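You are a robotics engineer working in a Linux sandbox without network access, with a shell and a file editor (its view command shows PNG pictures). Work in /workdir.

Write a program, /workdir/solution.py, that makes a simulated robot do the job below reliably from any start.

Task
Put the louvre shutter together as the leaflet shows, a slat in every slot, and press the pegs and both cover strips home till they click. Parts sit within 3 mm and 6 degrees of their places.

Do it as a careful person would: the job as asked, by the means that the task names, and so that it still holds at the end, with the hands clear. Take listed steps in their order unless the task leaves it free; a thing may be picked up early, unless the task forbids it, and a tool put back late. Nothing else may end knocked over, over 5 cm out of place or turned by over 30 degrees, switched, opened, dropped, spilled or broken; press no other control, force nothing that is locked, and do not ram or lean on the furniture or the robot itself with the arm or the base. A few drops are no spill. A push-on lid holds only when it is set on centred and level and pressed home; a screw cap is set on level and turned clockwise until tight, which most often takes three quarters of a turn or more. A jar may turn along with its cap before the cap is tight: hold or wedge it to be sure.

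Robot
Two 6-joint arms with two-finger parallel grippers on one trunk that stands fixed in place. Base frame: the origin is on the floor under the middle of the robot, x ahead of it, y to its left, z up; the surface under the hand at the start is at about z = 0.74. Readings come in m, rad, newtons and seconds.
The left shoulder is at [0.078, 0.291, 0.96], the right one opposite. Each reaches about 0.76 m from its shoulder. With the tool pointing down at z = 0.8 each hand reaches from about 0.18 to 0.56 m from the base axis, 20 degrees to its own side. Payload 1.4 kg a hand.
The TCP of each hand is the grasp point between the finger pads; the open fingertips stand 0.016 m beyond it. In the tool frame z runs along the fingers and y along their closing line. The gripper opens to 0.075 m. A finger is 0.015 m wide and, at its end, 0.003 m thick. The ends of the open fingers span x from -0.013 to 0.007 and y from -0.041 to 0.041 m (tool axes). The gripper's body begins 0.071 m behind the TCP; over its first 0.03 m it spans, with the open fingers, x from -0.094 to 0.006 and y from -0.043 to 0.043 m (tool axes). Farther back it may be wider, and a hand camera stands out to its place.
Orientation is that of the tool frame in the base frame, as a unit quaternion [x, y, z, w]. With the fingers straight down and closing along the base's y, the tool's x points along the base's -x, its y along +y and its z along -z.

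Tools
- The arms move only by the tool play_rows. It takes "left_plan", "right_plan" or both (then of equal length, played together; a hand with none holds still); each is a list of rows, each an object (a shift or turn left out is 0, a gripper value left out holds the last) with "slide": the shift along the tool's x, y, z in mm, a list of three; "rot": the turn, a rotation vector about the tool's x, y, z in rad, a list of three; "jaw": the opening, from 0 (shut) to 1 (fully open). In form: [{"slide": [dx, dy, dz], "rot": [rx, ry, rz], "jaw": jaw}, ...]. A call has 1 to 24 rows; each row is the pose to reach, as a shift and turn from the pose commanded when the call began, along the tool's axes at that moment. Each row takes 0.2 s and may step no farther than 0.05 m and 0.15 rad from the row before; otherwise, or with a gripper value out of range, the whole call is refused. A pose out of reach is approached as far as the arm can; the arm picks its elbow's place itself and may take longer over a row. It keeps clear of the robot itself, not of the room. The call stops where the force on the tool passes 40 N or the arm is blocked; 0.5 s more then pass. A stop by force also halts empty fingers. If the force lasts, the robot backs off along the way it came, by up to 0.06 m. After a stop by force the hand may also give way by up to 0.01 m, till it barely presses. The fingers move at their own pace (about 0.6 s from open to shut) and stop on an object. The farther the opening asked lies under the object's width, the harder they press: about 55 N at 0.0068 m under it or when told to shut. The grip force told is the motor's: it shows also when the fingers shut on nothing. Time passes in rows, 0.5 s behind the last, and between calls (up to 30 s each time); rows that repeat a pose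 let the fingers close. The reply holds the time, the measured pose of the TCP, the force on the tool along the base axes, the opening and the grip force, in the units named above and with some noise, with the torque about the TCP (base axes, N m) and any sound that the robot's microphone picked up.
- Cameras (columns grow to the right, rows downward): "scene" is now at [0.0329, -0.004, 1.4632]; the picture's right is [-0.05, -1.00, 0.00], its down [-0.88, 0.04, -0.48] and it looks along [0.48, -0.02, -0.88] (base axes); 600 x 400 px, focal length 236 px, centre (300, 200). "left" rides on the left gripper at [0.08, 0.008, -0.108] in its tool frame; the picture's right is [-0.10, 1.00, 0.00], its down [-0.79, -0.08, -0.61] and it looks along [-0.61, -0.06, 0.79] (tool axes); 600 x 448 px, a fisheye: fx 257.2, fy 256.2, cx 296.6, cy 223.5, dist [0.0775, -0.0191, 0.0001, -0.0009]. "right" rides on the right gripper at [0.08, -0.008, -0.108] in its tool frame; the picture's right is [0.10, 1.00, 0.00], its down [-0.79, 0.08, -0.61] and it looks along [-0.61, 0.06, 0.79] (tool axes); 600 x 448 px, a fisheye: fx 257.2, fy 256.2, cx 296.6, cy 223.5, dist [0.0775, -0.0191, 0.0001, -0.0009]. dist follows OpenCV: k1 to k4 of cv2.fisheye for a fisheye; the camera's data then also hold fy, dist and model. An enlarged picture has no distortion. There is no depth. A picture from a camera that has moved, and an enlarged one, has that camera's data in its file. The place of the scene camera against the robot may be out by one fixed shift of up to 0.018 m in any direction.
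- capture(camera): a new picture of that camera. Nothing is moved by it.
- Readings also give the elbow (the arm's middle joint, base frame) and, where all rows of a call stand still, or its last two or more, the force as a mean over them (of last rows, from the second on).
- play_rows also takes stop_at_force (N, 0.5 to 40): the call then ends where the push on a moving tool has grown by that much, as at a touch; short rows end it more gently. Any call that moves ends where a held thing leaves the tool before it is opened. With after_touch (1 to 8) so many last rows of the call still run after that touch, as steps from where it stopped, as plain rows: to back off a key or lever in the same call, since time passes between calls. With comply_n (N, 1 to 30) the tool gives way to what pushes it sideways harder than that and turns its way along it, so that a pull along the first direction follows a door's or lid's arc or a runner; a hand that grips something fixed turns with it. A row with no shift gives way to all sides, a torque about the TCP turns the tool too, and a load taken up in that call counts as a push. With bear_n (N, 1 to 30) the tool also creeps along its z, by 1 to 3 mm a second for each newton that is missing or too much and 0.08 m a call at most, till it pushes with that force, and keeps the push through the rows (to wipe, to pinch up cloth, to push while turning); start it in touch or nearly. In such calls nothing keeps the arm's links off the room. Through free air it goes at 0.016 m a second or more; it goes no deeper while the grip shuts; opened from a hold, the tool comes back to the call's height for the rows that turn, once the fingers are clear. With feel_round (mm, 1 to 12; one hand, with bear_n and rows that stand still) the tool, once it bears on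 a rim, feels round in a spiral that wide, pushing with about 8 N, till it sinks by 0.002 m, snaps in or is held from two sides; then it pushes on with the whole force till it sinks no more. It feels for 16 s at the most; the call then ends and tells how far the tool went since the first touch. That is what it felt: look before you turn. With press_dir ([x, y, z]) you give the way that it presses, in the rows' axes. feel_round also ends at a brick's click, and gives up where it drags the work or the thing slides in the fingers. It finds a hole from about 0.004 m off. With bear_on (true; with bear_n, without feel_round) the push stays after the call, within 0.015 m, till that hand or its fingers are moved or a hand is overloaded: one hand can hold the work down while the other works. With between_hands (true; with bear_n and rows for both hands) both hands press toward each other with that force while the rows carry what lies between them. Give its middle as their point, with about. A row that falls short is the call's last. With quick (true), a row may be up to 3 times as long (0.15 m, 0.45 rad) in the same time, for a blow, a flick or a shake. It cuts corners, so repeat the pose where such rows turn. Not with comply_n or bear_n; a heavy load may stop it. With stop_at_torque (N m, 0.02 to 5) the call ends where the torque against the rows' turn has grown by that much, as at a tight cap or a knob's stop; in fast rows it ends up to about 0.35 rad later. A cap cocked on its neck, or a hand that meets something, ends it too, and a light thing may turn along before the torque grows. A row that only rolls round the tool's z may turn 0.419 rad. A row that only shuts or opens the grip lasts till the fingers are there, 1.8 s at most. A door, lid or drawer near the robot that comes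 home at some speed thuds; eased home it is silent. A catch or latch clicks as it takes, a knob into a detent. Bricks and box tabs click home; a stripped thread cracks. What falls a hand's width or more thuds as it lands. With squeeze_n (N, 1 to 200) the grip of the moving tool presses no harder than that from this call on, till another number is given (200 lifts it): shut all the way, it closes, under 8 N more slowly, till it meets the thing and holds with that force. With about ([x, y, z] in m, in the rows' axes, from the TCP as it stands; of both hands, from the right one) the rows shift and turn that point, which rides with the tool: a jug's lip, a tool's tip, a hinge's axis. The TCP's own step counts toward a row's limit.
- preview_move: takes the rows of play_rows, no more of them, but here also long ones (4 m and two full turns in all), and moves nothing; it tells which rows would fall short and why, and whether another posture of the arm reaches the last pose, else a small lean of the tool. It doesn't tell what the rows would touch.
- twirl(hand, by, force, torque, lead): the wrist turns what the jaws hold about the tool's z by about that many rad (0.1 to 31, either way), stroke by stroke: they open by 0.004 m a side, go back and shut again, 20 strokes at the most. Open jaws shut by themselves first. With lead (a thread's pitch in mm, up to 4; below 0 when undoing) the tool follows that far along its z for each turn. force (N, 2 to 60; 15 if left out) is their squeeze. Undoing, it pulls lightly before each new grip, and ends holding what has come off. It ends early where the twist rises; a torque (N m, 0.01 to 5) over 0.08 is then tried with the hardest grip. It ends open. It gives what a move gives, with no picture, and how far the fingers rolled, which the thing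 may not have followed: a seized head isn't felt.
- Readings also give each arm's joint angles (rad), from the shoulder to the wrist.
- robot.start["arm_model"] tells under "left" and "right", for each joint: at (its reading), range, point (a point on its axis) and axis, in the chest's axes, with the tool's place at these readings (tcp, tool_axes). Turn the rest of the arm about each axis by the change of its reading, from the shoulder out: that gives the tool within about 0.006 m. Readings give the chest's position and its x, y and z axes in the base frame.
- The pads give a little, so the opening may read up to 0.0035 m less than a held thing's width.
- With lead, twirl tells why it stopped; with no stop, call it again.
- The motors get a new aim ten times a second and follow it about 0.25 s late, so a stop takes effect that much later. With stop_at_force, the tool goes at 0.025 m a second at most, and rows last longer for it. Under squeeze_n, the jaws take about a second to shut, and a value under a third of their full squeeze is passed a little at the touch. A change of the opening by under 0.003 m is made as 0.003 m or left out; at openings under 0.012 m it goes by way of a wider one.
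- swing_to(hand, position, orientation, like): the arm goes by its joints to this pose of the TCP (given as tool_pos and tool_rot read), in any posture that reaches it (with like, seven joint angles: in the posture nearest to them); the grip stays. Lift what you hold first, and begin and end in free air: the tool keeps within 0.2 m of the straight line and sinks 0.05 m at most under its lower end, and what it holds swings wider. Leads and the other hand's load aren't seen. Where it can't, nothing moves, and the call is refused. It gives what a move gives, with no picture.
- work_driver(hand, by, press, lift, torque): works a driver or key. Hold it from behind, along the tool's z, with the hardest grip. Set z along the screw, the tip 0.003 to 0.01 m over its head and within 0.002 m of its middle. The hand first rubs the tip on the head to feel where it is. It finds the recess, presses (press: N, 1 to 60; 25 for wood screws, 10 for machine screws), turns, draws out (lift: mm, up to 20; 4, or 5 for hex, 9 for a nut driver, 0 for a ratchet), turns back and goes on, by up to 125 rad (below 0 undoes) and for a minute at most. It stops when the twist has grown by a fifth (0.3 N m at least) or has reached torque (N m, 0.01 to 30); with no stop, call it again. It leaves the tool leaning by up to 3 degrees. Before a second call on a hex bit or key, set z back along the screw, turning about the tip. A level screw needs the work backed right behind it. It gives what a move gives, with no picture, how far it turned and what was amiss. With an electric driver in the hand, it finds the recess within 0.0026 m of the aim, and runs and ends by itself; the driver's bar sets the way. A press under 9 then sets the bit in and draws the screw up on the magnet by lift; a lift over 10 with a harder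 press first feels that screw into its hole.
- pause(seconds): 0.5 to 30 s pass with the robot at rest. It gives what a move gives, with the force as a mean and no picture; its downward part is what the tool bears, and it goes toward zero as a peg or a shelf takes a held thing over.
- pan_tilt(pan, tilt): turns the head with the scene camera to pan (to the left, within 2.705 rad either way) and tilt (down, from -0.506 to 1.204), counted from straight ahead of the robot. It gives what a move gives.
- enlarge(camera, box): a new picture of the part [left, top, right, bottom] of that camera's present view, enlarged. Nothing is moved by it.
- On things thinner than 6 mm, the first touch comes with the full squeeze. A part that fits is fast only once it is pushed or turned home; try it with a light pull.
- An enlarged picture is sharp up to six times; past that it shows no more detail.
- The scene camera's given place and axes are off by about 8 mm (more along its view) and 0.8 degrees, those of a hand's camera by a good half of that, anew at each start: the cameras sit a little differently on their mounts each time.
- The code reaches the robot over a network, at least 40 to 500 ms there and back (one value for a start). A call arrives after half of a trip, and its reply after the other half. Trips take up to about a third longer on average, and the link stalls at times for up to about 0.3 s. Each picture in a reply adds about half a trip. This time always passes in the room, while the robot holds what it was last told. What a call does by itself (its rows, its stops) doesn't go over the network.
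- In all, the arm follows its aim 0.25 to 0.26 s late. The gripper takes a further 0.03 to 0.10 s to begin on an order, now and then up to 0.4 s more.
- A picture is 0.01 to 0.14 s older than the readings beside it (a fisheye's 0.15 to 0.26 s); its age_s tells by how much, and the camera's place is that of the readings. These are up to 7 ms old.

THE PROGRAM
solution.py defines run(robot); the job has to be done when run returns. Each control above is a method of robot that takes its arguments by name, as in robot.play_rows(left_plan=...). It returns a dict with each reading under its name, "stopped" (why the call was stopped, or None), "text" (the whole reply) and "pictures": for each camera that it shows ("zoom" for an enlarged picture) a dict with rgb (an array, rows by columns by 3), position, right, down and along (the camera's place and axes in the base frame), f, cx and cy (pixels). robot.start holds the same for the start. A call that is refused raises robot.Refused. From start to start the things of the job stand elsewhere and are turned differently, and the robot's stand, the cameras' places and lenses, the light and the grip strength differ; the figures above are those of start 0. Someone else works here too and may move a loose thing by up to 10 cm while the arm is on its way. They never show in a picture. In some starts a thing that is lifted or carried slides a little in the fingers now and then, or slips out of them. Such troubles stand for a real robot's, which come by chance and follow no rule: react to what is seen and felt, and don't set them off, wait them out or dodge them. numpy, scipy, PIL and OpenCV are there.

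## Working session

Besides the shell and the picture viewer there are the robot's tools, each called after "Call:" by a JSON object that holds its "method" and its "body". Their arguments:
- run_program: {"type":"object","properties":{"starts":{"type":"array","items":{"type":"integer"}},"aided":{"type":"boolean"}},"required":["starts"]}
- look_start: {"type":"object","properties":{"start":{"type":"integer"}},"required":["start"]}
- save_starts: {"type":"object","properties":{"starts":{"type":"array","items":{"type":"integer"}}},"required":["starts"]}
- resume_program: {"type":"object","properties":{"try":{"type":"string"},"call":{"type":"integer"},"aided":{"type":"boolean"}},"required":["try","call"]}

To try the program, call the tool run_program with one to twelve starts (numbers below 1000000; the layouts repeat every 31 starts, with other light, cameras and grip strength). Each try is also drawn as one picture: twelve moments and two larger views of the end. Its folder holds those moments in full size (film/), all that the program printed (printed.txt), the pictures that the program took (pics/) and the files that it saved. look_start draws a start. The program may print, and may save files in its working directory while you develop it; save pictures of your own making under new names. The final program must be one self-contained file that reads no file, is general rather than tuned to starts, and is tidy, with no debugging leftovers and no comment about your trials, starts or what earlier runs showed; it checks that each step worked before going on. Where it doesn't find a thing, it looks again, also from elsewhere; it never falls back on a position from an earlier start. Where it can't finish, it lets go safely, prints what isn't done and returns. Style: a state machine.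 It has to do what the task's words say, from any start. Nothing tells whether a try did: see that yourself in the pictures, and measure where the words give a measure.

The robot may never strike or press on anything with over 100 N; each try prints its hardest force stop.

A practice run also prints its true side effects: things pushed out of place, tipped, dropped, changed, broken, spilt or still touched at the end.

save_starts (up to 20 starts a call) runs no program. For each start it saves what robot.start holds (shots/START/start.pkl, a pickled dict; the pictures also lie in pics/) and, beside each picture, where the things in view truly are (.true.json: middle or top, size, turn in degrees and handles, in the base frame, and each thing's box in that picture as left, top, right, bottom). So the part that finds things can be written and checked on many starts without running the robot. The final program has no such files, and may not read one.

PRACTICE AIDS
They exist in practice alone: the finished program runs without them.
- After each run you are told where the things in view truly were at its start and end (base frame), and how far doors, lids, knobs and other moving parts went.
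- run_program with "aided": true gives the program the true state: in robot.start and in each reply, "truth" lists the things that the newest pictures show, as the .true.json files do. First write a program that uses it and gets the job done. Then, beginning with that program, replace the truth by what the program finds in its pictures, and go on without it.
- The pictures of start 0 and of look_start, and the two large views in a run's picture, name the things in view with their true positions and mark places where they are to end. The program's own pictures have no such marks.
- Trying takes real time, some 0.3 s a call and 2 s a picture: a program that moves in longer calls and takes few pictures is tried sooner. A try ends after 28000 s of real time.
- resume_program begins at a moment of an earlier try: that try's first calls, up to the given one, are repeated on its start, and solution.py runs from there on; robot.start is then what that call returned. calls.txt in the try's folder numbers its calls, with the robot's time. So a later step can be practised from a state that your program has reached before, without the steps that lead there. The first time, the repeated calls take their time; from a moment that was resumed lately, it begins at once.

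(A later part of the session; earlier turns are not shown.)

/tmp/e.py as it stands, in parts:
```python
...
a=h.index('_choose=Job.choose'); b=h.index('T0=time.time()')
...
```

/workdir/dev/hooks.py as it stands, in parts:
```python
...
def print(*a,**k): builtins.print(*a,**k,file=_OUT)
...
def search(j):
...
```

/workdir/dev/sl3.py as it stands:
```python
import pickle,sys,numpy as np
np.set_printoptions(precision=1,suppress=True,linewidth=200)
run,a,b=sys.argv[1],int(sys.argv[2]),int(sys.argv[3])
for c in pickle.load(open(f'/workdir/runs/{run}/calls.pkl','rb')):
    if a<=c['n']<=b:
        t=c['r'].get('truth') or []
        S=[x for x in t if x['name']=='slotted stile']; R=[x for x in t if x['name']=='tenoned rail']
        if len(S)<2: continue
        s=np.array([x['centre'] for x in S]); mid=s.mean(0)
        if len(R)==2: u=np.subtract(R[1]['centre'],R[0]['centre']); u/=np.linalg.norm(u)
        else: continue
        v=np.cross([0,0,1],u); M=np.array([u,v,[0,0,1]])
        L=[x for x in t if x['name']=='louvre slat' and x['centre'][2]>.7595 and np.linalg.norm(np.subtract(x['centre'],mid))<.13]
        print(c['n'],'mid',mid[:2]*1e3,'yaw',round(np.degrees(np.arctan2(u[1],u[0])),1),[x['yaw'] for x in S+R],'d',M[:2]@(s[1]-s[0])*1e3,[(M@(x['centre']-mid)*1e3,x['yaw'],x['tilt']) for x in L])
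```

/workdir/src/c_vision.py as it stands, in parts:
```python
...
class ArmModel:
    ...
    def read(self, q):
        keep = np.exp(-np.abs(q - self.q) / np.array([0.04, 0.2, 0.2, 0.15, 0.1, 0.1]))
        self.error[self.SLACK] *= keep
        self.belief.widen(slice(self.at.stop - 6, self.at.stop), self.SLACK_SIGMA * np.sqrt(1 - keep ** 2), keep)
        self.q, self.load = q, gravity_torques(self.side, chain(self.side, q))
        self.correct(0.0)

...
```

View /tmp/a.png

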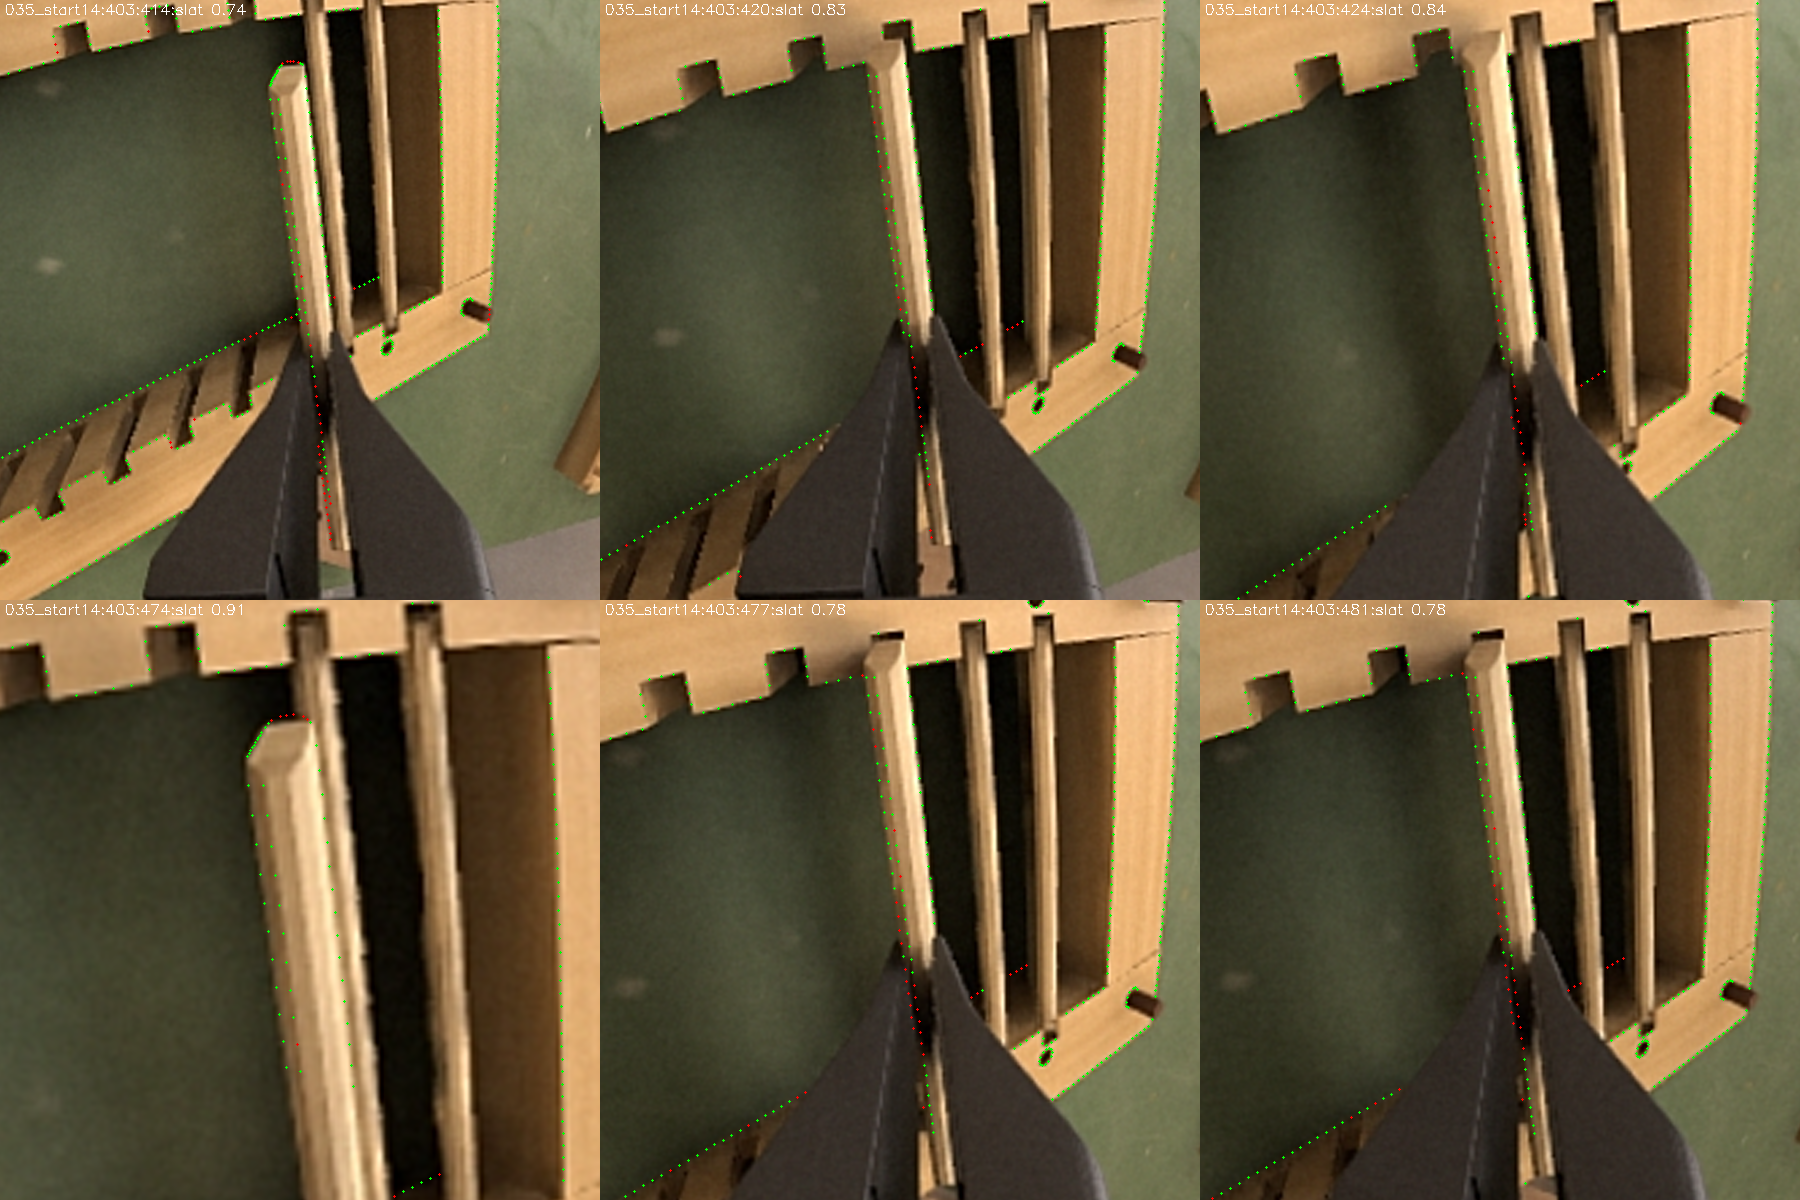

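```bash
cd /workdir; cat > dev/sl4.py <<'E'
import re,sys,glob,numpy as np
for run in sorted(glob.glob(f'/workdir/runs/{sys.argv[1]}_start*'),key=lambda r:int(r.split('start')[-1])):
    txt=open(run+'/out.txt').read().split('\n=== ')
    out=[]
    for b in txt:
        h=b.split('\n')[0]
        if ' slat insert' not in h: continue
        att=[]; ready=None; first=True
        for l in b.split('\n'):
            m=re.search(r'ready \[([^\]]*)\]',l)
            if m: ready=np.array(m[1].split(),float); first=True
            m=re.search(r'slide \S+ \d (\S+) \[([^\]]*)\]',l)
            if m:
                d=np.array(m[2].split(),float)
                if first: att.append([ready,d,float(m[1])]); first=False
                att[-1][2]=float(m[1])
        s=re.search(r'seated slat (\S+)',b)
        out.append(f"{h.split()[4]}{h.split()[5][0]}:"+' '.join(f"({a[0][0]:.0f},{a[0][1]:.0f}>{a[1][0]:.0f},{a[1][1]:.0f})" for a in att)+(f"={float(s[1]):.0f}" if s else '=X'))
    if out: print(run.split('_')[-1],' '.join(out))
E
python3 dev/sl4.py 035; python3 dev/sl4.py 034
```

```text
start0 8l:(-1,-0>0,-0)=0 9l:(-2,-0>0,0)=0 10l:(-0,-0>-3,-4) (0,-1>-1,-0)=1 11l:(-0,-0>1,-0)=1 12l:(-1,-0>-2,-3) (-1,-1>1,-0)=0 13l:(-2,-0>2,-0)=0 14l:(-1,-0>1,-0)=1 15l:(-1,-2>-4,-4) (0,-0>2,-0)=1 16l:(0,1>-4,-4) (-0,0>0,-1)=20
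start3 8l:(0,1>0,-0)=2 9l:(1,1>-1,-3) (0,1>-1,1)=3 10l:(-1,-1>1,-0)=2 11l:(0,-1>-1,-2) (-0,-1>-2,-2) (0,0>1,-0)=1 12l:(-2,-2>1,-0) (-0,-1>1,-0)=1 13l:(0,-1>1,0)=1 14l:(-0,0>1,-1)=-0 15l:(0,1>-0,-0)=1 16l:(-0,0>-4,-3) (0,1>-2,-2) (1,0>-1,-1)=22
start9 8l:(-1,-0>-0,-1)=2 9l:(-2,-1>-2,-2) (-1,-0>-0,-0)=1 10l:(0,-1>0,-0)=1 11l:(-1,-0>-0,-1)=1 12l:(-1,0>-2,-4) (-1,-0>1,-0)=1 13l:(0,-1>2,-1)=0 14l:(0,0>1,0)=1 15l:(0,2>2,-0)=0 16l:(1,-0>2,0)=21
start12 8l:(-0,1>-0,-1)=2 9l:(-1,-0>-0,-0)=1 10l:(0,-2>-2,-4) (0,-0>-1,-0)=1 11l:(-1,-1>1,-0)=1 12l:(1,-0>-0,-1)=1 13l:(1,0>1,-1)=1 14l:(-0,-1>-1,-0)=1 15l:(0,-1>-2,-7) (1,0>1,-0)=2 16l:(1,0>-1,-0)=21
start13 8l:(1,1>0,1)=1 9l:(0,-1>-4,-4) (-1,-1>0,-0)=1 10l:(-1,-0>-1,-0)=1 11l:(-0,-0>-3,-5) (0,1>-0,-0)=1 12l:(1,0>-2,-6) (-1,-2>1,-1)=2 13l:(-1,-0>0,-0)=1 14l:(-0,0>0,-1)=1 15l:(1,1>-0,-0)=1 16l:(0,1>-0,-1)=21
start14 8l:(0,1>1,1)=2 9l:(1,1>1,3) (-1,1>1,5) (-1,1>1,1)=1 10l:(0,-1>1,6) (-2,-1>1,8) (-1,-2>2,10) (-2,1>1,11) (-0,-0>2,11) (-2,1>0,1)=6 11l:(-0,-1>2,1)=2 12l:(0,2>2,1)=2 13l:(-1,-1>-2,-7) (0,-2>-2,-4) (-0,1>-2,-5) (-0,-1>-0,-1)=2 14l:(-1,-0>1,-0)=2 15l:(-1,1>-1,-0)=1 16l:(0,0>-0,-0)=21
start15 8l:(2,2>-1,0)=0 9l:(2,2>0,3) (-1,1>1,6) (0,2>0,0)=2 10l:(1,1>1,0)=1 11l:(1,1>2,4) (-0,1>1,4) (1,-1>2,2) (1,1>2,1) (-1,0>2,6) (-1,-1>1,3) (-1,-0>1,4)=X 11l:(2,1>4,10) (-0,1>1,2) (-1,-1>2,4) (-0,-0>1,5) (-1,-0>-1,6) (0,0>1,1)=6 12l:(1,3>1,-0)=1 13l:(0,-2>-0,-0)=0 14l:(0,-2>-1,-1)=1 15l:(0,-0>-1,-1)=1 16l:(-1,0>-1,-5) (1,0>1,-0)=22
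start16 8l:(-0,-2>-1,-1)=1 9l:(-2,-3>-2,-4) (-3,-4>-2,-1)=2 10l:(0,-2>-2,-2) (1,0>0,0)=2 11l:(-0,-0>1,-0)=1 12l:(-2,-0>2,-0)=1 13l:(-1,0>-0,0)=1 14l:(-0,-0>0,-0)=1 15l:(0,0>2,0)=2 16l:(-1,-0>2,0)=21
start18 8r:(1,-0>-2,-2) (-2,-1>-1,-2) (2,-1>-1,-3) (0,1>2,-1)=2 9l:(1,-0>0,4) (0,-0>-1,3) (0,1>1,4) (-0,-0>2,8) (-2,0>1,4) (-0,4>3,6) (-0,1>4,5)=X 9l:(-1,0>0,1)=5 10l:(2,-0>3,1)=2 11l:(1,-0>-2,-5) (-1,-2>-1,-4) (0,-1>-2,-5) (-0,0>0,-1)=1 12l:(-1,-0>1,-2)=1 13l:(0,-1>-0,-4) (-2,-2>0,-0)=2 14l:(1,1>0,-0)=2 15l:(0,-1>-1,0)=1 16l:(1,-0>-0,-0)=22
start1 8l:(0,-1>1,-1) (1,-1>-0,-0)=3 9l:(-1,-1>0,-0)=1 10l:(-0,-0>-2,-4) (1,0>1,-0)=1 11l:(-0,-0>-0,-0)=1 12l:(0,1>1,-0)=2 13l:(-0,-0>0,-1)=0 14l:(-1,-1>2,-1)=0 15l:(0,-1>2,-0)=1 16l:(-1,-1>-2,-4) (1,-0>2,-0)=23
start6 8l:(-1,0>-2,-8) (0,-0>-2,-5) (-0,1>-2,-1)=1 9l:(-1,-1>-5,-6) (0,-0>0,-0)=1 10l:(-0,0>-1,-1)=-0 11l:(-1,-1>0,-1)=0 12l:(-1,0>-2,-4) (-2,0>-2,-4) (0,1>-4,-8) (0,0>-2,-6) (-1,-0>-3,-6) (-1,-1>-0,-6) (-2,-0>-3,-7)=X 12l:(-0,-0>-0,-1)=0 13l:(-0,0>-1,-1)=0 14l:(-1,-0>-0,-1)=2 15l:(-1,-1>-1,-0)=1 16l:(1,-0>-0,-1)=22
start10 8l:(-0,-0>0,-0)=1 9l:(-1,1>0,-0)=1 10l:(0,-0>0,-0)=1 11l:(-0,0>2,-1)=2 12l:(-0,-0>1,-1)=1 13l:(-0,-1>-1,-1) (1,0>-2,-4) (-0,-1>1,-1)=0 14l:(-1,0>-2,-2) (-0,-1>2,-0)=2 15l:(-1,-0>0,-1)=2 16l:(-1,-1>-1,-3) (-0,-0>-4,-4) (-0,1>0,-3) (-0,1>-0,-3) (0,1>-2,-3) (-1,-0>1,-1) (-1,1>-2,-3)=X 16l:(0,-2>0,-2) (-1,1>-4,-3) (-1,-1>-0,-0)=20
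start11 8l:(-1,-0>-1,-1)=1 9l:(-0,-1>-1,-1)=1 10l:(-1,0>-0,-1)=1 11l:(-1,-1>-0,-1)=0 12l:(-3,-2>0,-1)=0 13l:(0,-1>0,-1)=2 14l:(-1,-0>1,-1)=-0 15l:(-1,0>1,-1)=2 16l:(0,0>1,-1)=21
start12 8l:(-0,1>-0,-1)=1 9l:(-1,1>-1,-1)=-0 10l:(0,-2>-2,0)=0 11l:(0,-0>-2,-4) (-1,-1>-2,-5) (1,-0>-1,-4) (1,1>-2,-0)=0 12l:(1,1>0,-1)=0 13l:(-1,-1>1,-0)=1 14l:(1,1>1,-1)=1 15l:(1,1>1,-0)=0 16l:(1,1>-0,-0)=20
start13 8l:(1,-0>-1,0)=1 9l:(1,1>-1,1)=1 10l:(-1,-2>0,-0)=-0 11l:(-1,-1>-2,-7) (-0,-2>-0,-0)=1 12l:(-1,-2>1,-0)=1 13l:(-1,-0>-0,-0)=1 14l:(0,1>0,-0)=1 15l:(0,-0>0,-1)=1 16l:=X
start14 8l:(1,0>-0,1)=-0 9l:(0,1>0,1)=-1 10l:(2,1>0,1)=1 11l:=X 11l:(-0,-0>2,1)=1 12l:(-1,-2>-0,-0)=0 13l:(-0,0>-2,-5) (-1,1>-2,-5) (0,-1>-0,0)=1 14l:(-0,-0>-0,-0)=-0 15l:(0,-0>-0,-0)=-0 16l:(-0,0>0,-0)=20
start15 8l:(2,1>0,0)=0 9l:(2,3>-1,-0)=-1 10l:(0,-1>-1,-0)=1 11l:(-1,1>-3,-3) (-1,0>-0,-0)=1 12l:(0,1>-0,-1)=-0 13l:(-0,-2>1,-1)=1 14l:(1,-0>1,-1)=-0 15l:(0,1>-0,-1)=0 16l:(-1,-0>-0,0)=21
start16 8l:(-0,-1>-0,-0)=1 9l:(-0,-1>-1,-1) (-0,1>-2,1)=0 10l:=X 10l:(-1,-4>-1,0)=1 11l:(-1,-1>-1,-3) (0,0>2,0)=0 12l:(-1,-1>1,-0)=1 13l:(0,-1>1,-0)=0 14l:(-1,-2>1,-0)=1 15l:(-1,-1>2,0)=1 16l:(-0,0>2,-0)=21
start17 8l:(-2,-1>0,-0)=1 9l:(-0,-2>-2,-3) (-0,-0>0,-4) (-0,-1>-0,-1)=1 10l:(-1,-0>-1,-4) (-1,-0>0,-1)=1 11l:(-1,-1>-1,-1)=1 12l:(-0,-0>-0,-0)=0 13l:(-2,-3>-1,-1)=0 14l:(-1,-0>0,-1)=-1 15l:(-0,-0>-0,-1)=-0 16l:(2,-0>-2,-3) (-1,-1>-0,0)=21
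start19 8l:(-0,0>-0,-0)=1 9l:(0,1>0,-1)=0 10l:(-0,-0>-0,-0)=0 11l:(-1,1>-0,-0)=-0 12l:(1,1>-3,-5) (0,2>-4,-5) (0,0>-1,-4) (-1,0>0,-5) (-1,0>-2,-4) (-1,-0>0,-5) (-1,1>-3,-6)=X 12l:(-1,-0>-1,-0)=1 13l:(-1,0>-1,-0)=0 14l:(0,-0>1,-1)=1 15l:(-0,0>0,-0)=0 16l:(1,-0>-1,-0)=20
```

```bash
cd /workdir; awk '/seat 16/{f=1} f' runs/035_start18/out.txt | grep -v "ready\| slide" | sed -e 's/ [a-z]*:0.00\/0\/0.0//g' -e 's/  */ /g' | cut -c1-170 | head -50; grep -h "tamped" runs/035_start*/out.txt | awk '$4<8' | sed -e 's/  */ /g' | cut -c1-110 | head -50
```

```text
=== 759 t=1459.6 wall=3025 seat 16 left slat insert 1.3 roll 0.0 taken [ 0.5 0. 21. ] lean [0. 0.]
761 l look slat:0.87/95/2.0
763 l look slat:0.60/173/0.2
764 l at grasp [ 0.6 0.4 1.2 1. 1.8 -3.5] F [0.4 0. 0.1] w 19.9
768 l look held wider0.68>0.69 slat:0.68/106/0.8 stile:0.97/188/0.5 stile:0.93/241/0.2 rail:0.90/112/0.2 rail:0.97/81/0.2
770 l look slat:0.84/91/0.2 stile:0.96/217/0.6 stile:0.92/180/0.1 rail:0.77/103/0.1 rail:0.97/81/0.2
778 l look stile:0.95/217/0.6 stile:0.91/197/0.2 rail:0.91/106/0.1 rail:0.97/81/0.2 slat:0.70/71/15.3
 seated slat 21.9 [ 0.5 0.3 6.5 -0.4 1.8 -2. ]
 inspect slat 6.9 0.3 0 0 0
=== 778 t=1494.7 wall=3071 seat 16 left slat tamp 0.4 roll 0 taken [ 0.5 0. 32. ] lean [0. 0.]
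780 l look stile:0.95/213/0.9 stile:0.90/219/0.4 rail:0.91/111/0.1 rail:0.98/81/0.0 slat:0.63/96/18.7
783 l tamped 1.5 -13.4 [ -1.5 -8. 13.4 26.2 -12. 4.4] F [-1.4 0.3 2.2] w 0.0
786 l look stile:0.95/217/1.4 stile:0.93/188/0.1 rail:0.84/79/0.2 rail:0.97/82/0.2 slat:0.70/62/0.2
 to go -0.2
Setback: the slat does not go home
a pose is out of reach
RESCUE back in place False
SKIPPED slat
793 REVIEW stile:0.95/348/0.0 rail:0.96/115/0.2 rail:0.91/113/0.2 stile:0.92/325/0.2 peg:0.99/48/0.4 peg:0.98/50/1.1 peg:0.98/49/0.4 peg:0.97/51/0.3 slat:0.71/104/0.3 sla
=== 793 t=1511.3 wall=3100 seat 17 left strip insert 1.8 roll 0 taken [64.6 -0. 15.1] lean [-0.48 0. ]
795 l look strip:0.93/176/2.3 strip:0.94/135/1.0
797 l look strip:0.91/176/1.4
798 l at grasp [ 1.1 0.6 0.7 -1.7 7.4 -1.7] F [-2. -0.4 1.4] w 37.9
801 l look strip:0.94/162/1.2
803 l look held strip:0.93/159/0.9 stile:0.95/252/1.2 stile:0.85/233/0.4 rail:0.93/28/0.1 rail:0.96/81/0.3
805 l look strip:0.90/39/0.3 stile:0.94/125/1.6 stile:0.89/237/0.5 rail:0.97/50/0.3 rail:0.92/39/0.3
807 l look strip:0.94/47/0.1 stile:0.97/118/0.4 stile:0.89/238/0.3 rail:0.99/32/0.0 rail:0.93/39/0.0
809 l look strip:0.93/49/0.1 stile:0.97/118/0.1 stile:0.89/239/0.3 rail:0.99/33/0.1 rail:0.92/39/0.0
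816 l look stile:0.99/134/0.6 stile:0.90/240/0.1 rail:0.99/48/0.2 rail:0.93/39/0.1 strip:0.83/18/0.2
 seated strip 1.4 [ 0. -0. 1.6 -0.2 0. 1.5]
 inspect strip 1.6 1.5 0 0 0
=== 816 t=1555.6 wall=3158 seat 17 right strip tamp 0.5 roll 0 taken [-0.5 0. 21. ] lean [0. 0.]
820 r look stile:0.99/42/0.2 stile:0.91/191/1.4 rail:0.97/70/0.4
823 r tamped 16 1.1 [ 1.5 3.2 -1.1 -6.3 6. -0.1] F [ 0.9 0.2 17.8] w 0.0
[824] SOUND snap
824 r tamped 21 -0.1 [ 1.7 3.6 0.1 -2.5 7.5 -0.3] F [-1.5 -0.4 22.3] w 0.0
827 r look stile:1.00/51/0.2 stile:0.92/206/0.4 rail:0.98/58/0.3
 to go 0.0
MARGIN -4.0 True
=== 827 t=1581.0 wall=3201 seat 18 left strip insert 3.1 roll 0 taken [66.4 -0. 14.9] lean [-0.58 0. ]
831 l look strip:0.94/164/2.2
833 l look strip:0.88/176/1.3
834 l at grasp [ 1.1 -1.4 0.9 4.5 -0.7 -0.1] F [-1.1 -0.3 -0.6] w 37.9
837 l look strip:0.89/161/1.4
839 l look held strip:0.92/116/1.0 stile:0.93/133/3.5 wider0.20>0.76 stile:0.76/16/7.5 rail:0.61/36/4.0 rail:0.88/43/0.7
841 l look strip:0.85/57/0.7 wider0.32>0.95 stile:0.95/84/5.5 wider0.25>0.55 stile:0.25/55/0.6 rail:0.92/77/0.3 rail:0.92/31/0.7
843 l look strip:0.92/45/0.3 stile:0.95/85/1.0 wider0.18>0.16 stile:0.18/54/0.2 rail:0.90/78/0.3 rail:0.91/32/0.6
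845 l look strip:0.82/79/0.2 stile:0.81/87/3.6 wider0.16>0.66 stile:0.16/57/0.1 rail:0.96/56/0.6 rail:0.82/38/0.8
851 l look stile:0.88/92/3.1 wider0.22>0.55 stile:0.22/53/0.3 rail:0.80/101/0.4 rail:0.98/31/0.1 strip:0.84/29/2.0
 seated strip 3.7 [ 0. 0. 1.7 -0.2 0.2 -0.5]
612 l tamped 1.5 7.2 [ 1.4 0.9 -7.2 -6.9 3. 1.6] F [-0.8 -0.3 0.1] w 0.0
613 l tamped 2.5 0.5 [ 2.3 -0.4 -0.6 -3.4 -0.6 5.9] F [ 0. 0. -0.5] w 0.0
394 l tamped 1.5 -0.2 [-1.7 -1.1 0.6 0.2 0.3 -2.7] F [-3.3 4.2 2.5] w 0.0
470 l tamped 1.5 0.6 [ 0.2 -0.7 -0.6 -2.3 6.9 -4.3] F [-1.9 1.9 2. ] w 0.0
537 l tamped 1.5 0.6 [-0.3 -0.3 -0.6 -2.6 8.3 -6.1] F [-2.2 3.4 2.8] w 0.0
568 l tamped 1.5 0.3 [-0.5 0.8 -0.2 -0.3 5.5 -4.8] F [-2.1 1.8 4. ] w 0.0
631 l tamped 1.5 0.2 [-2. -0.8 -0.2 7.8 2.1 -3.8] F [-0.5 3.3 5.2] w 0.0
417 l tamped 1.5 -0.6 [ 2. -2.3 0.7 6.1 6.6 -0.3] F [-1.8 2.2 2. ] w 0.0
492 l tamped 1.5 -0.8 [ 0.1 -1.2 0.8 2.9 4.1 -4.6] F [-1.5 3.6 2.8] w 0.0
520 l tamped 1.5 -0.4 [ 0.4 -0.3 0.4 -9.3 -1.2 -2.5] F [-2.1 3.9 1.8] w 0.0
548 l tamped 1.5 -0.7 [ 0.5 -1.1 0.7 0.4 5.2 2. ] F [-1.8 3.4 3.2] w 0.0
575 l tamped 1.5 -0.9 [-0.2 0.2 0.9 -6.2 7.3 -3.9] F [-2.1 3. 1.4] w 0.0
601 l tamped 1.5 -0.8 [-0.9 -2.4 0.8 6.9 6.9 -5.2] F [-0.6 3.9 5.1] w 0.0
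385 r tamped 1.5 1.4 [ 0.5 -0.2 -1.6 0.5 2.8 -8.4] F [-2.2 1. 2.1] w 0.0
386 r tamped 2.5 1.4 [ 0.4 -0.2 -1.6 1.3 -0.4 -8.5] F [-2.3 3.3 4.9] w 0.0
387 r tamped 4 1.5 [ 0.4 -0.1 -1.7 2.9 -0.4 -6.7] F [-3.1 1.9 4.6] w 0.0
496 l tamped 1.5 -0.2 [ 0.2 2.9 0.2 1. 3.8 -2.1] F [-3. 3.7 2.1] w 0.0
526 l tamped 1.5 -0.6 [-0.6 2.9 0.6 1.6 0.2 -0.8] F [-2.7 3.2 2.9] w 0.0
561 l tamped 1.5 1.1 [-1.3 -2.8 -1.1 -0.3 0.4 -1. ] F [1. 1.2 1.2] w 0.0
562 l tamped 2.5 0.3 [-1.7 -2.5 -0.3 2.4 -0.2 -0.4] F [-1.6 2.6 4.7] w 0.0
644 l tamped 1.5 -0.2 [-1.5 -1.6 0.2 5.1 4.4 -3.9] F [-2.8 3.3 3.4] w 0.0
689 l tamped 1.5 -1.8 [-1.1 -4.6 1.8 11. 4. 2.3] F [-0.7 3.2 4.2] w 0.0
388 r tamped 1.5 0.1 [-0.5 -0.8 0.1 4.2 -1.7 -5.4] F [-1.7 2.4 1.8] w 0.0
421 l tamped 1.5 -0.1 [-0.2 2.1 0.1 -0.7 -1.2 -0.5] F [-2.3 3.5 1.8] w 0.0
597 l tamped 1.5 -2.8 [ -0.4 4. 2.8 -11.1 1.5 -0.2] F [-0.4 0.5 1.2] w 0.0
678 l tamped 1.5 -0.2 [-0.5 -3.2 0.2 6.9 3. -0.9] F [-1. 1.8 3.3] w 0.0
737 l tamped 1.5 0.0 [-0.6 -3.1 -0. 5.8 3.3 -0.3] F [0.4 2.4 3.2] w 0.0
369 l tamped 1.5 0.4 [-0.6 -2.5 -0.3 6.5 3.4 -0.6] F [0. 1.8 2.5] w 0.0
516 l tamped 1.5 3.4 [ 2.9 1.9 -3.4 -3.6 7.7 -8.1] F [-0.8 -0.2 0.6] w 0.0
517 l tamped 2.5 0.3 [ 2.9 0.4 -0.2 -3.9 8.8 -9. ] F [-1.8 2.9 2.8] w 0.0
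556 l tamped 1.5 -1.6 [ -1.8 5. 1.2 -14.3 -7.2 3.1] F [-0.9 0.7 1.7] w 0.0
586 l tamped 1.5 0.6 [-2.1 -2.4 -0.1 1.4 -4.1 -0.2] F [1. 0.9 2.6] w 0.0
783 l tamped 1.5 -13.4 [ -1.5 -8. 13.4 26.2 -12. 4.4] F [-1.4 0.3 2.2] w 0.0
349 l tamped 1.5 0.6 [-0.4 0.7 -0.6 8.5 5.3 -7.9] F [-0.9 3.5 3.5] w 0.0
560 l tamped 1.5 0.5 [ 0.6 -0. -0.5 -5.4 3.6 -8.3] F [-1. 2.3 3.3] w 0.0
589 l tamped 2 5.5 [ 2.5 0.9 -5.5 -1.3 5.7 4.1] F [-0.4 0.4 0.1] w 0.0
590 l tamped 4 0.0 [ 3.3 0.5 -0. -1.3 9.9 -0.7] F [-1.5 1.7 2.5] w 0.0
356 r tamped 1.5 1.4 [ 0.6 -0.4 -1.6 3.3 -0.3 -4.4] F [-0.8 3.6 3.5] w 0.0
357 r tamped 2.5 1.4 [ 0.8 -0.4 -1.6 3.3 -0.8 -9.1] F [-0.9 2.8 4.9] w 0.0
358 r tamped 4 1.4 [ 0.8 0. -1.7 1.9 -3.7 -8.6] F [-0.3 4.2 4.9] w 0.0
403 l tamped 1.5 -0.1 [-0. -1.7 0.1 -0.7 0.6 -4.2] F [-0.4 2.7 3.2] w 0.0
578 l tamped 1.5 0.8 [ -0.4 1.4 -0.8 4.2 5.7 -10.2] F [-3.1 3.1 4.6] w 0.0
```

```bash
cd /workdir; cat dev/lag1.py | head -40; echo ----; cat dev/lag3.py | head -50; time python3 dev/lag3.py 2>&1 | tail -22
```

```text
exec(open('/workdir/dev/lib.py').read())
np.set_printoptions(formatter={'float':lambda v:f'{v:6.2f}'},linewidth=200)
FR=Hand.FRICTION*(1+Hand.FLEX)*0+Hand.FRICTION
def series(d):
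    st=pickle.load(open(f"/workdir/shots/{d.split('start')[1]}/start.pkl",'rb')); out={h:[] for h in SIDE}
    marks={int(l.split()[1]):int(l.split()[5]) for l in open(d+'/out.txt') if l.startswith('===')}
    calls=pickle.load(open(d+'/calls.pkl','rb'))
    for h,side in SIDE.items():
        mot=lambda r:Hand.motors_of(types.SimpleNamespace(name=h,side=side),r)
        aim=mot(st); T=forward(side,aim); m=aim.copy(); last=mot(st)
        for c in calls:
            rows=c['a'].get(h+'_plan')
            if not rows: continue
            r=c['r']; qs=[inverse(side,T@from_twist(np.r_[np.array(x['slide'])*MM,x['rot']])) for x in rows]; q=c['q'][h]; M=mot(r)
            if r['stopped'] or 'out of reach' in r['text']: T=forward(side,M); out[h].append(None); last=M; continue
            T=forward(side,qs[-1]); p=last.copy(); lagnow=0
            a0=aim; vel=np.zeros(6); d_=np.zeros(6); run=np.zeros(6)
            for a in qs:
                dq=a-a0; a0=a; mv=np.abs(dq)>1e-5
                run=np.where(mv,np.where(np.sign(dq)==np.sign(run),run+dq,dq),run); vel=np.where(np.abs(dq).max()>1e-5,dq,vel)
            seat=marks[max([k for k in marks if k<c['n']],default=min(marks))]
            out[h].append(dict(n=c['n'],seat=seat,rows=len(rows),res=qs[-1]-M,run=run,vel=vel,moved=M-last,F=np.array(r[h+'_force']),q=M,far=np.abs(qs[-1]-aim).max(),w=r[h+'_grip_width'],load=gravity_torques(side,chain(side,M))))
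            aim=qs[-1]; last=M
    return out
if __name__=='__main__':
    D={d.split('/')[-1]:series(d) for d in sorted(glob.glob('/workdir/runs/035_*'))}
    pickle.dump(D,open('/tmp/lag.pkl','wb'))
----
exec(open('/workdir/dev/lib.py').read())
np.set_printoptions(formatter={'float':lambda v:f'{v:6.2f}'},linewidth=200)
D=pickle.load(open('/tmp/lag.pkl','rb'))
seqs=[]
for name in D:
    for h in SIDE:
        cur=[]
        for x in D[name][h]:
            if x is None: seqs.append(cur); cur=[]
            elif 4<=x['seat']<17 and norm(x['F'])<3: cur.append(x)
        seqs.append(cur)
seqs=[s for s in seqs if len(s)>30]
print(len(seqs),sum(map(len,seqs)))
def sim(j,gf,gs,gfr,fr0):
    E=[]
    for s in seqs:
        lag=0; fr=fr0
        for k,x in enumerate(s):
            if abs(x['run'][j])<.012: continue
            d=np.sign(x['run'][j]); e=x['res'][j]-lag-fr*d; far=x['far']>.25
            if k>6 and not far: E.append(e)
            e=np.clip(e,-.012,.012); lag+=(gf if far else gs)*e; fr+=gfr*e*d*(not far)
    return np.sqrt(np.mean(np.clip(E,-.012,.012)**2))*1e3
for j in range(6):
    R=sorted((sim(j,gf,gs,gfr,Hand.FRICTION[j]*k),gf,gs,gfr,k) for gf in (0,.1,.2,.4,.6) for gs in (0,.05,.1,.2,.3,.5) for gfr in (0,.05) for k in (.5,.75,1,1.2))
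    print(j,'now %.2f'%sim(j,.85,.5,0,Hand.FRICTION[j]),'none %.2f'%sim(j,0,0,0,Hand.FRICTION[j]),'best',np.array(R[0]),'best nofr',np.array([r for r in R if not r[3]][0]))
# correlation between joints of the residuals
X=np.array([x['res'][1:4]-Hand.FRICTION[1:4]*np.sign(x['run'][1:4]) for s in seqs for x in s if x['far']<.25 and np.abs(x['run'][1:4]).min()>.012])*1e3
print(X.mean(0),X.std(0)); print(np.corrcoef(X.T))
21 2462
0 now 3.31 none 3.43 best [  2.03   0.00   0.20   0.05   0.50] best nofr [  2.05   0.00   0.20   0.00   0.50]
1 now 4.71 none 5.82 best [  4.40   0.20   0.10   0.00   1.00] best nofr [  4.40   0.20   0.10   0.00   1.00]
2 now 5.80 none 6.32 best [  5.26   0.00   0.10   0.05   1.20] best nofr [  5.30   0.10   0.10   0.00   1.20]
3 now 5.82 none 6.00 best [  5.48   0.20   0.10   0.00   1.00] best nofr [  5.48   0.20   0.10   0.00   1.00]
4 now 4.15 none 4.36 best [  3.84   0.40   0.20   0.05   0.75] best nofr [  3.92   0.40   0.20   0.00   1.00]
5 now 3.18 none 3.82 best [  3.03   0.40   0.20   0.05   1.20] best nofr [  3.03   0.40   0.30   0.00   1.20]
[  0.98  -2.04  -0.15] [  7.29   9.43   8.79]
[[  1.00  -0.71   0.46]
 [ -0.71   1.00  -0.50]
 [  0.46  -0.50   1.00]]
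real	0m13.514s
user	0m13.604s
sys	0m0.104s
```

```bash
cd /workdir; grep -n "^===\|Setback\|STOP\|SHORT\|inspect" runs/035_start11/out.txt | cut -c1-170 | sed -n 5,40p
```

```text
40:=== 71 t=165.7 wall=383 seat 2 right rail insert 1.6 roll 0.0 taken [20. -0.  8.] lean [-0.25  0.  ]
63:   inspect rail 0.2 8.9 0 0 0
64:=== 107 t=230.3 wall=507 seat 3 right stile insert 3.0 roll 0.0 taken [-60.   0.   8.] lean [0.48 0.  ]
102:   inspect stile 1.8 2.9 0 0 0
103:=== 158 t=319.2 wall=723 seat 3 left stile mend 2.1 roll 0.0 taken [30.  0.  8.] lean [-0.48  0.  ]
110:[172] SHORT ['rm can: row 2 (row 2: the arm would meet the other arm; short by 0.003 m and 0.0 rad)']
111:Setback: the left hand was stopped on its way
112:[174] SHORT ['arm can: row 1 (row 1: the arm would meet the other arm; short by 0.013 m and 0.035 rad)']
113:[175] SHORT ['arm can: row 1 (row 1: the arm would meet the other arm; short by 0.012 m and 0.035 rad)']
114:Setback: the right hand was stopped on its way
115:   inspect stile 1.6 0.0 0 0 1
116:=== 184 t=372.8 wall=824 seat 3 left stile mend 2.7 roll 0.0 taken [30.  0.  8.] lean [-0.48  0.  ]
139:   inspect stile 1.4 2.5 0 0 2
140:=== 216 t=438.2 wall=955 seat 4 right peg insert 0.9 roll 0 taken [-0.5 -0.2 28.5] lean [0. 0.]
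145:Setback: the frame is not where it was
146:=== 232 t=473.7 wall=1026 seat 4 right peg insert 0.5 held
148:Setback: the frame is not where it was
149:=== 240 t=494.0 wall=1069 seat 4 right peg insert 0.5 held
151:Setback: the frame is not where it was
152:=== 248 t=514.4 wall=1113 seat 4 right peg insert 0.5 held
154:Setback: the frame is not where it was
155:=== 256 t=535.0 wall=1157 seat 4 right peg insert 0.5 held
157:Setback: the frame is not where it was
158:=== 264 t=555.6 wall=1196 seat 4 right peg insert 0.5 held
160:Setback: the frame is not where it was
161:=== 272 t=576.0 wall=1239 seat 4 right peg insert 0.5 held
163:Setback: the frame is not where it was
164:=== 280 t=596.4 wall=1277 seat 4 right peg insert 0.5 held
166:Setback: the frame is not where it was
170:Setback: the peg is not where it was expected
```

```bash
cd /workdir; sed -n 84,147p runs/035_start11/out.txt | sed -e 's/ [a-z]*:0.00\/0\/0.0//g' -e 's/  */ /g' -e 's/\[ /[/g' | grep -v " slide " | cut -c1-160; python3 dev/sl3.py 035_start11 150 232 | awk 'NR%7==1' | cut -c1-120
```

```text
137 l look stile:0.80/239/1.8 stile:0.91/320/1.0 rail:0.99/14/0.0 rail:0.94/57/0.4
137 r square 1.3 1.3 F [0.4 0.3 0. ] w 35.7
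140 r look stile:0.61/265/0.1 wider0.56>0.58 stile:0.56/310/0.9 rail:0.69/63/0.1 rail:0.47/18/0.0
141 l look stile:0.80/237/1.2 stile:0.91/318/0.5 rail:0.99/14/0.0 rail:0.95/58/0.1
141 r square 1.5 3.1 F [-1. -1. 0.7] w 35.7
144 r look stile:0.65/264/0.1 stile:0.61/285/0.5 rail:0.69/63/0.2 rail:0.49/18/0.0
145 l look stile:0.82/238/0.5 stile:0.92/318/0.6 rail:0.99/14/0.0 rail:0.95/59/0.0
145 r square 1.4 2.6 F [-1.2 0.2 0.1] w 35.7
148 r look stile:0.68/266/0.1 stile:0.62/297/0.5 rail:0.69/62/0.1 rail:0.49/18/0.0
149 l look stile:0.83/238/0.8 stile:0.92/318/0.3 rail:0.99/14/0.0 rail:0.96/58/0.0
149 r square 1.4 3.0 F [1.6 0.9 0.7] w 35.7
157 r look stile:0.68/314/0.8 rail:0.64/106/0.2 wider0.46>0.49 rail:0.46/41/0.7 stile:0.65/302/1.7
158 l look stile:0.79/351/5.3 rail:0.90/21/0.1 rail:0.95/63/0.6 stile:0.85/304/1.0
 seated stile -1.5 [0.2 -1.4 0.7 -2.5 -3.3 -2.9]
 inspect stile 1.8 2.9 0 0 0
=== 158 t=319.2 wall=723 seat 3 left stile mend 2.1 roll 0.0 taken [30. 0. 8.] lean [-0.48 0. ]
162 l look stile:0.87/324/5.5 wider0.50>0.46 rail:0.50/52/1.2 rail:0.82/30/1.4 stile:0.93/255/1.0
164 l look stile:0.94/255/1.1
165 l at grasp [-1.3 2.4 -0.7 -0.2 0.2 -4. ] F [1.6 -1.3 -0.3] w 48.6
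brace 0.8 [-0.5 4.8 32. ]
168 r look stile:0.88/301/3.6 stile:0.92/261/0.9 rail:0.08/8/0.1 rail:0.99/104/0.4
171 r braced [0.1 -3.8 -1.4 17.2 2.6 -2.8] F [-0.1 0.1 24.2] w 0.0
[172] SHORT ['rm can: row 2 (row 2: the arm would meet the other arm; short by 0.003 m and 0.0 rad)']
Setback: the left hand was stopped on its way
[174] SHORT ['arm can: row 1 (row 1: the arm would meet the other arm; short by 0.013 m and 0.035 rad)']
[175] SHORT ['arm can: row 1 (row 1: the arm would meet the other arm; short by 0.012 m and 0.035 rad)']
Setback: the right hand was stopped on its way
 inspect stile 1.6 0.0 0 0 1
=== 184 t=372.8 wall=824 seat 3 left stile mend 2.7 roll 0.0 taken [30. 0. 8.] lean [-0.48 0. ]
186 l look stile:0.78/327/1.4 wider0.00>0.00 rail:0.00/43/0.0 wider0.00>0.65 rail:0.00/45/0.0 stile:0.67/271/3.5
188 l look stile:0.70/263/1.9
189 l at grasp [2.4 0.4 -0.5 0.2 -1.4 0.1] F [-4.5 2.4 -0.2] w 47.9
brace 1.5 [-57.5 5. 32.6]
192 r look stile:0.80/145/4.1 stile:0.72/240/2.6 wider0.20>0.60 rail:0.20/99/0.4 rail:0.00/15/0.0
195 r braced [3. -2. -2.4 15.9 8.7 5.2] F [0.2 -0.3 22.7] w 0.0
207 l look stile:0.72/235/1.3 stile:0.75/249/1.1 rail:0.02/23/0.0 rail:0.00/18/0.0
208 r look stile:0.71/212/0.9 stile:0.73/120/1.7 wider0.35>0.42 rail:0.35/69/1.0
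208 l square 0.5 0.3 F [-0.3 0.5 1.4] w 35.7
215 l look stile:0.80/293/0.6 wider0.00>0.03 rail:0.00/40/0.0 rail:0.00/26/0.0 stile:0.75/257/1.8
216 r look stile:0.86/140/1.5 wider0.24>0.26 rail:0.24/97/1.4 stile:0.75/253/1.5
 seated stile 0.5 [1.6 -1.1 -0.1 -4.3 1.5 -2.5]
 inspect stile 1.4 2.5 0 0 2
=== 216 t=438.2 wall=955 seat 4 right peg insert 0.9 roll 0 taken [-0.5 -0.2 28.5] lean [0. 0.]
219 r look peg holder:0.62/173/2.3 peg:0.95/74/0.4 peg:0.95/74/0.2 peg:0.96/77/0.2
221 r look peg:0.88/74/0.2
222 r at grasp [1.4 -0.9 -0.6 1.6 3.5 0.6] F [-0.4 0. 1. ] w 20.1
227 r look held peg:0.92/86/2.0 wider0.56>0.57 stile:0.56/251/2.6 wider0.08>0.13 stile:0.08/57/0.3 wider0.00>0.00 rail:0.00/119/0.0
Setback: the frame is not where it was
=== 232 t=473.7 wall=1026 seat 4 right peg insert 0.5 held
235 r look held peg:0.94/80/0.2 stile:0.64/241/2.0 wider0.00>0.08 stile:0.00/41/0.0 wider0.00>0.00 rail:0.00/118/0.0
150 mid [423. -74.] yaw -79.5 [101.0, 101.0, -79.0, 101.0] d [  0.5 156.5] []
159 mid [423. -74.] yaw -79.5 [100.0, 100.0, -80.0, 100.0] d [  0.6 156.5] []
169 mid [423.5 -74. ] yaw -79.5 [100.0, 100.0, -80.0, 100.0] d [  0.8 157.5] []
176 mid [423. -74.] yaw -79.5 [100.0, 100.0, -80.0, 100.0] d [  0.6 156.5] []
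187 mid [422.  -87.5] yaw -76.9 [103.0, 103.0, -75.0, 105.0] d [ -3.2 158.8] []
196 mid [421.5 -87.5] yaw -76.7 [103.0, 103.0, -76.0, 104.0] d [ -2.8 157.9] []
203 mid [420. -89.] yaw -76.9 [103.0, 103.0, -77.0, 103.0] d [ -0.7 156.2] []
212 mid [420.5 -88.5] yaw -77.1 [103.0, 103.0, -76.0, 104.0] d [ -2.  157.4] []
223 mid [420.5 -88.5] yaw -77.1 [103.0, 103.0, -76.0, 104.0] d [ -2.  157.4] []
```

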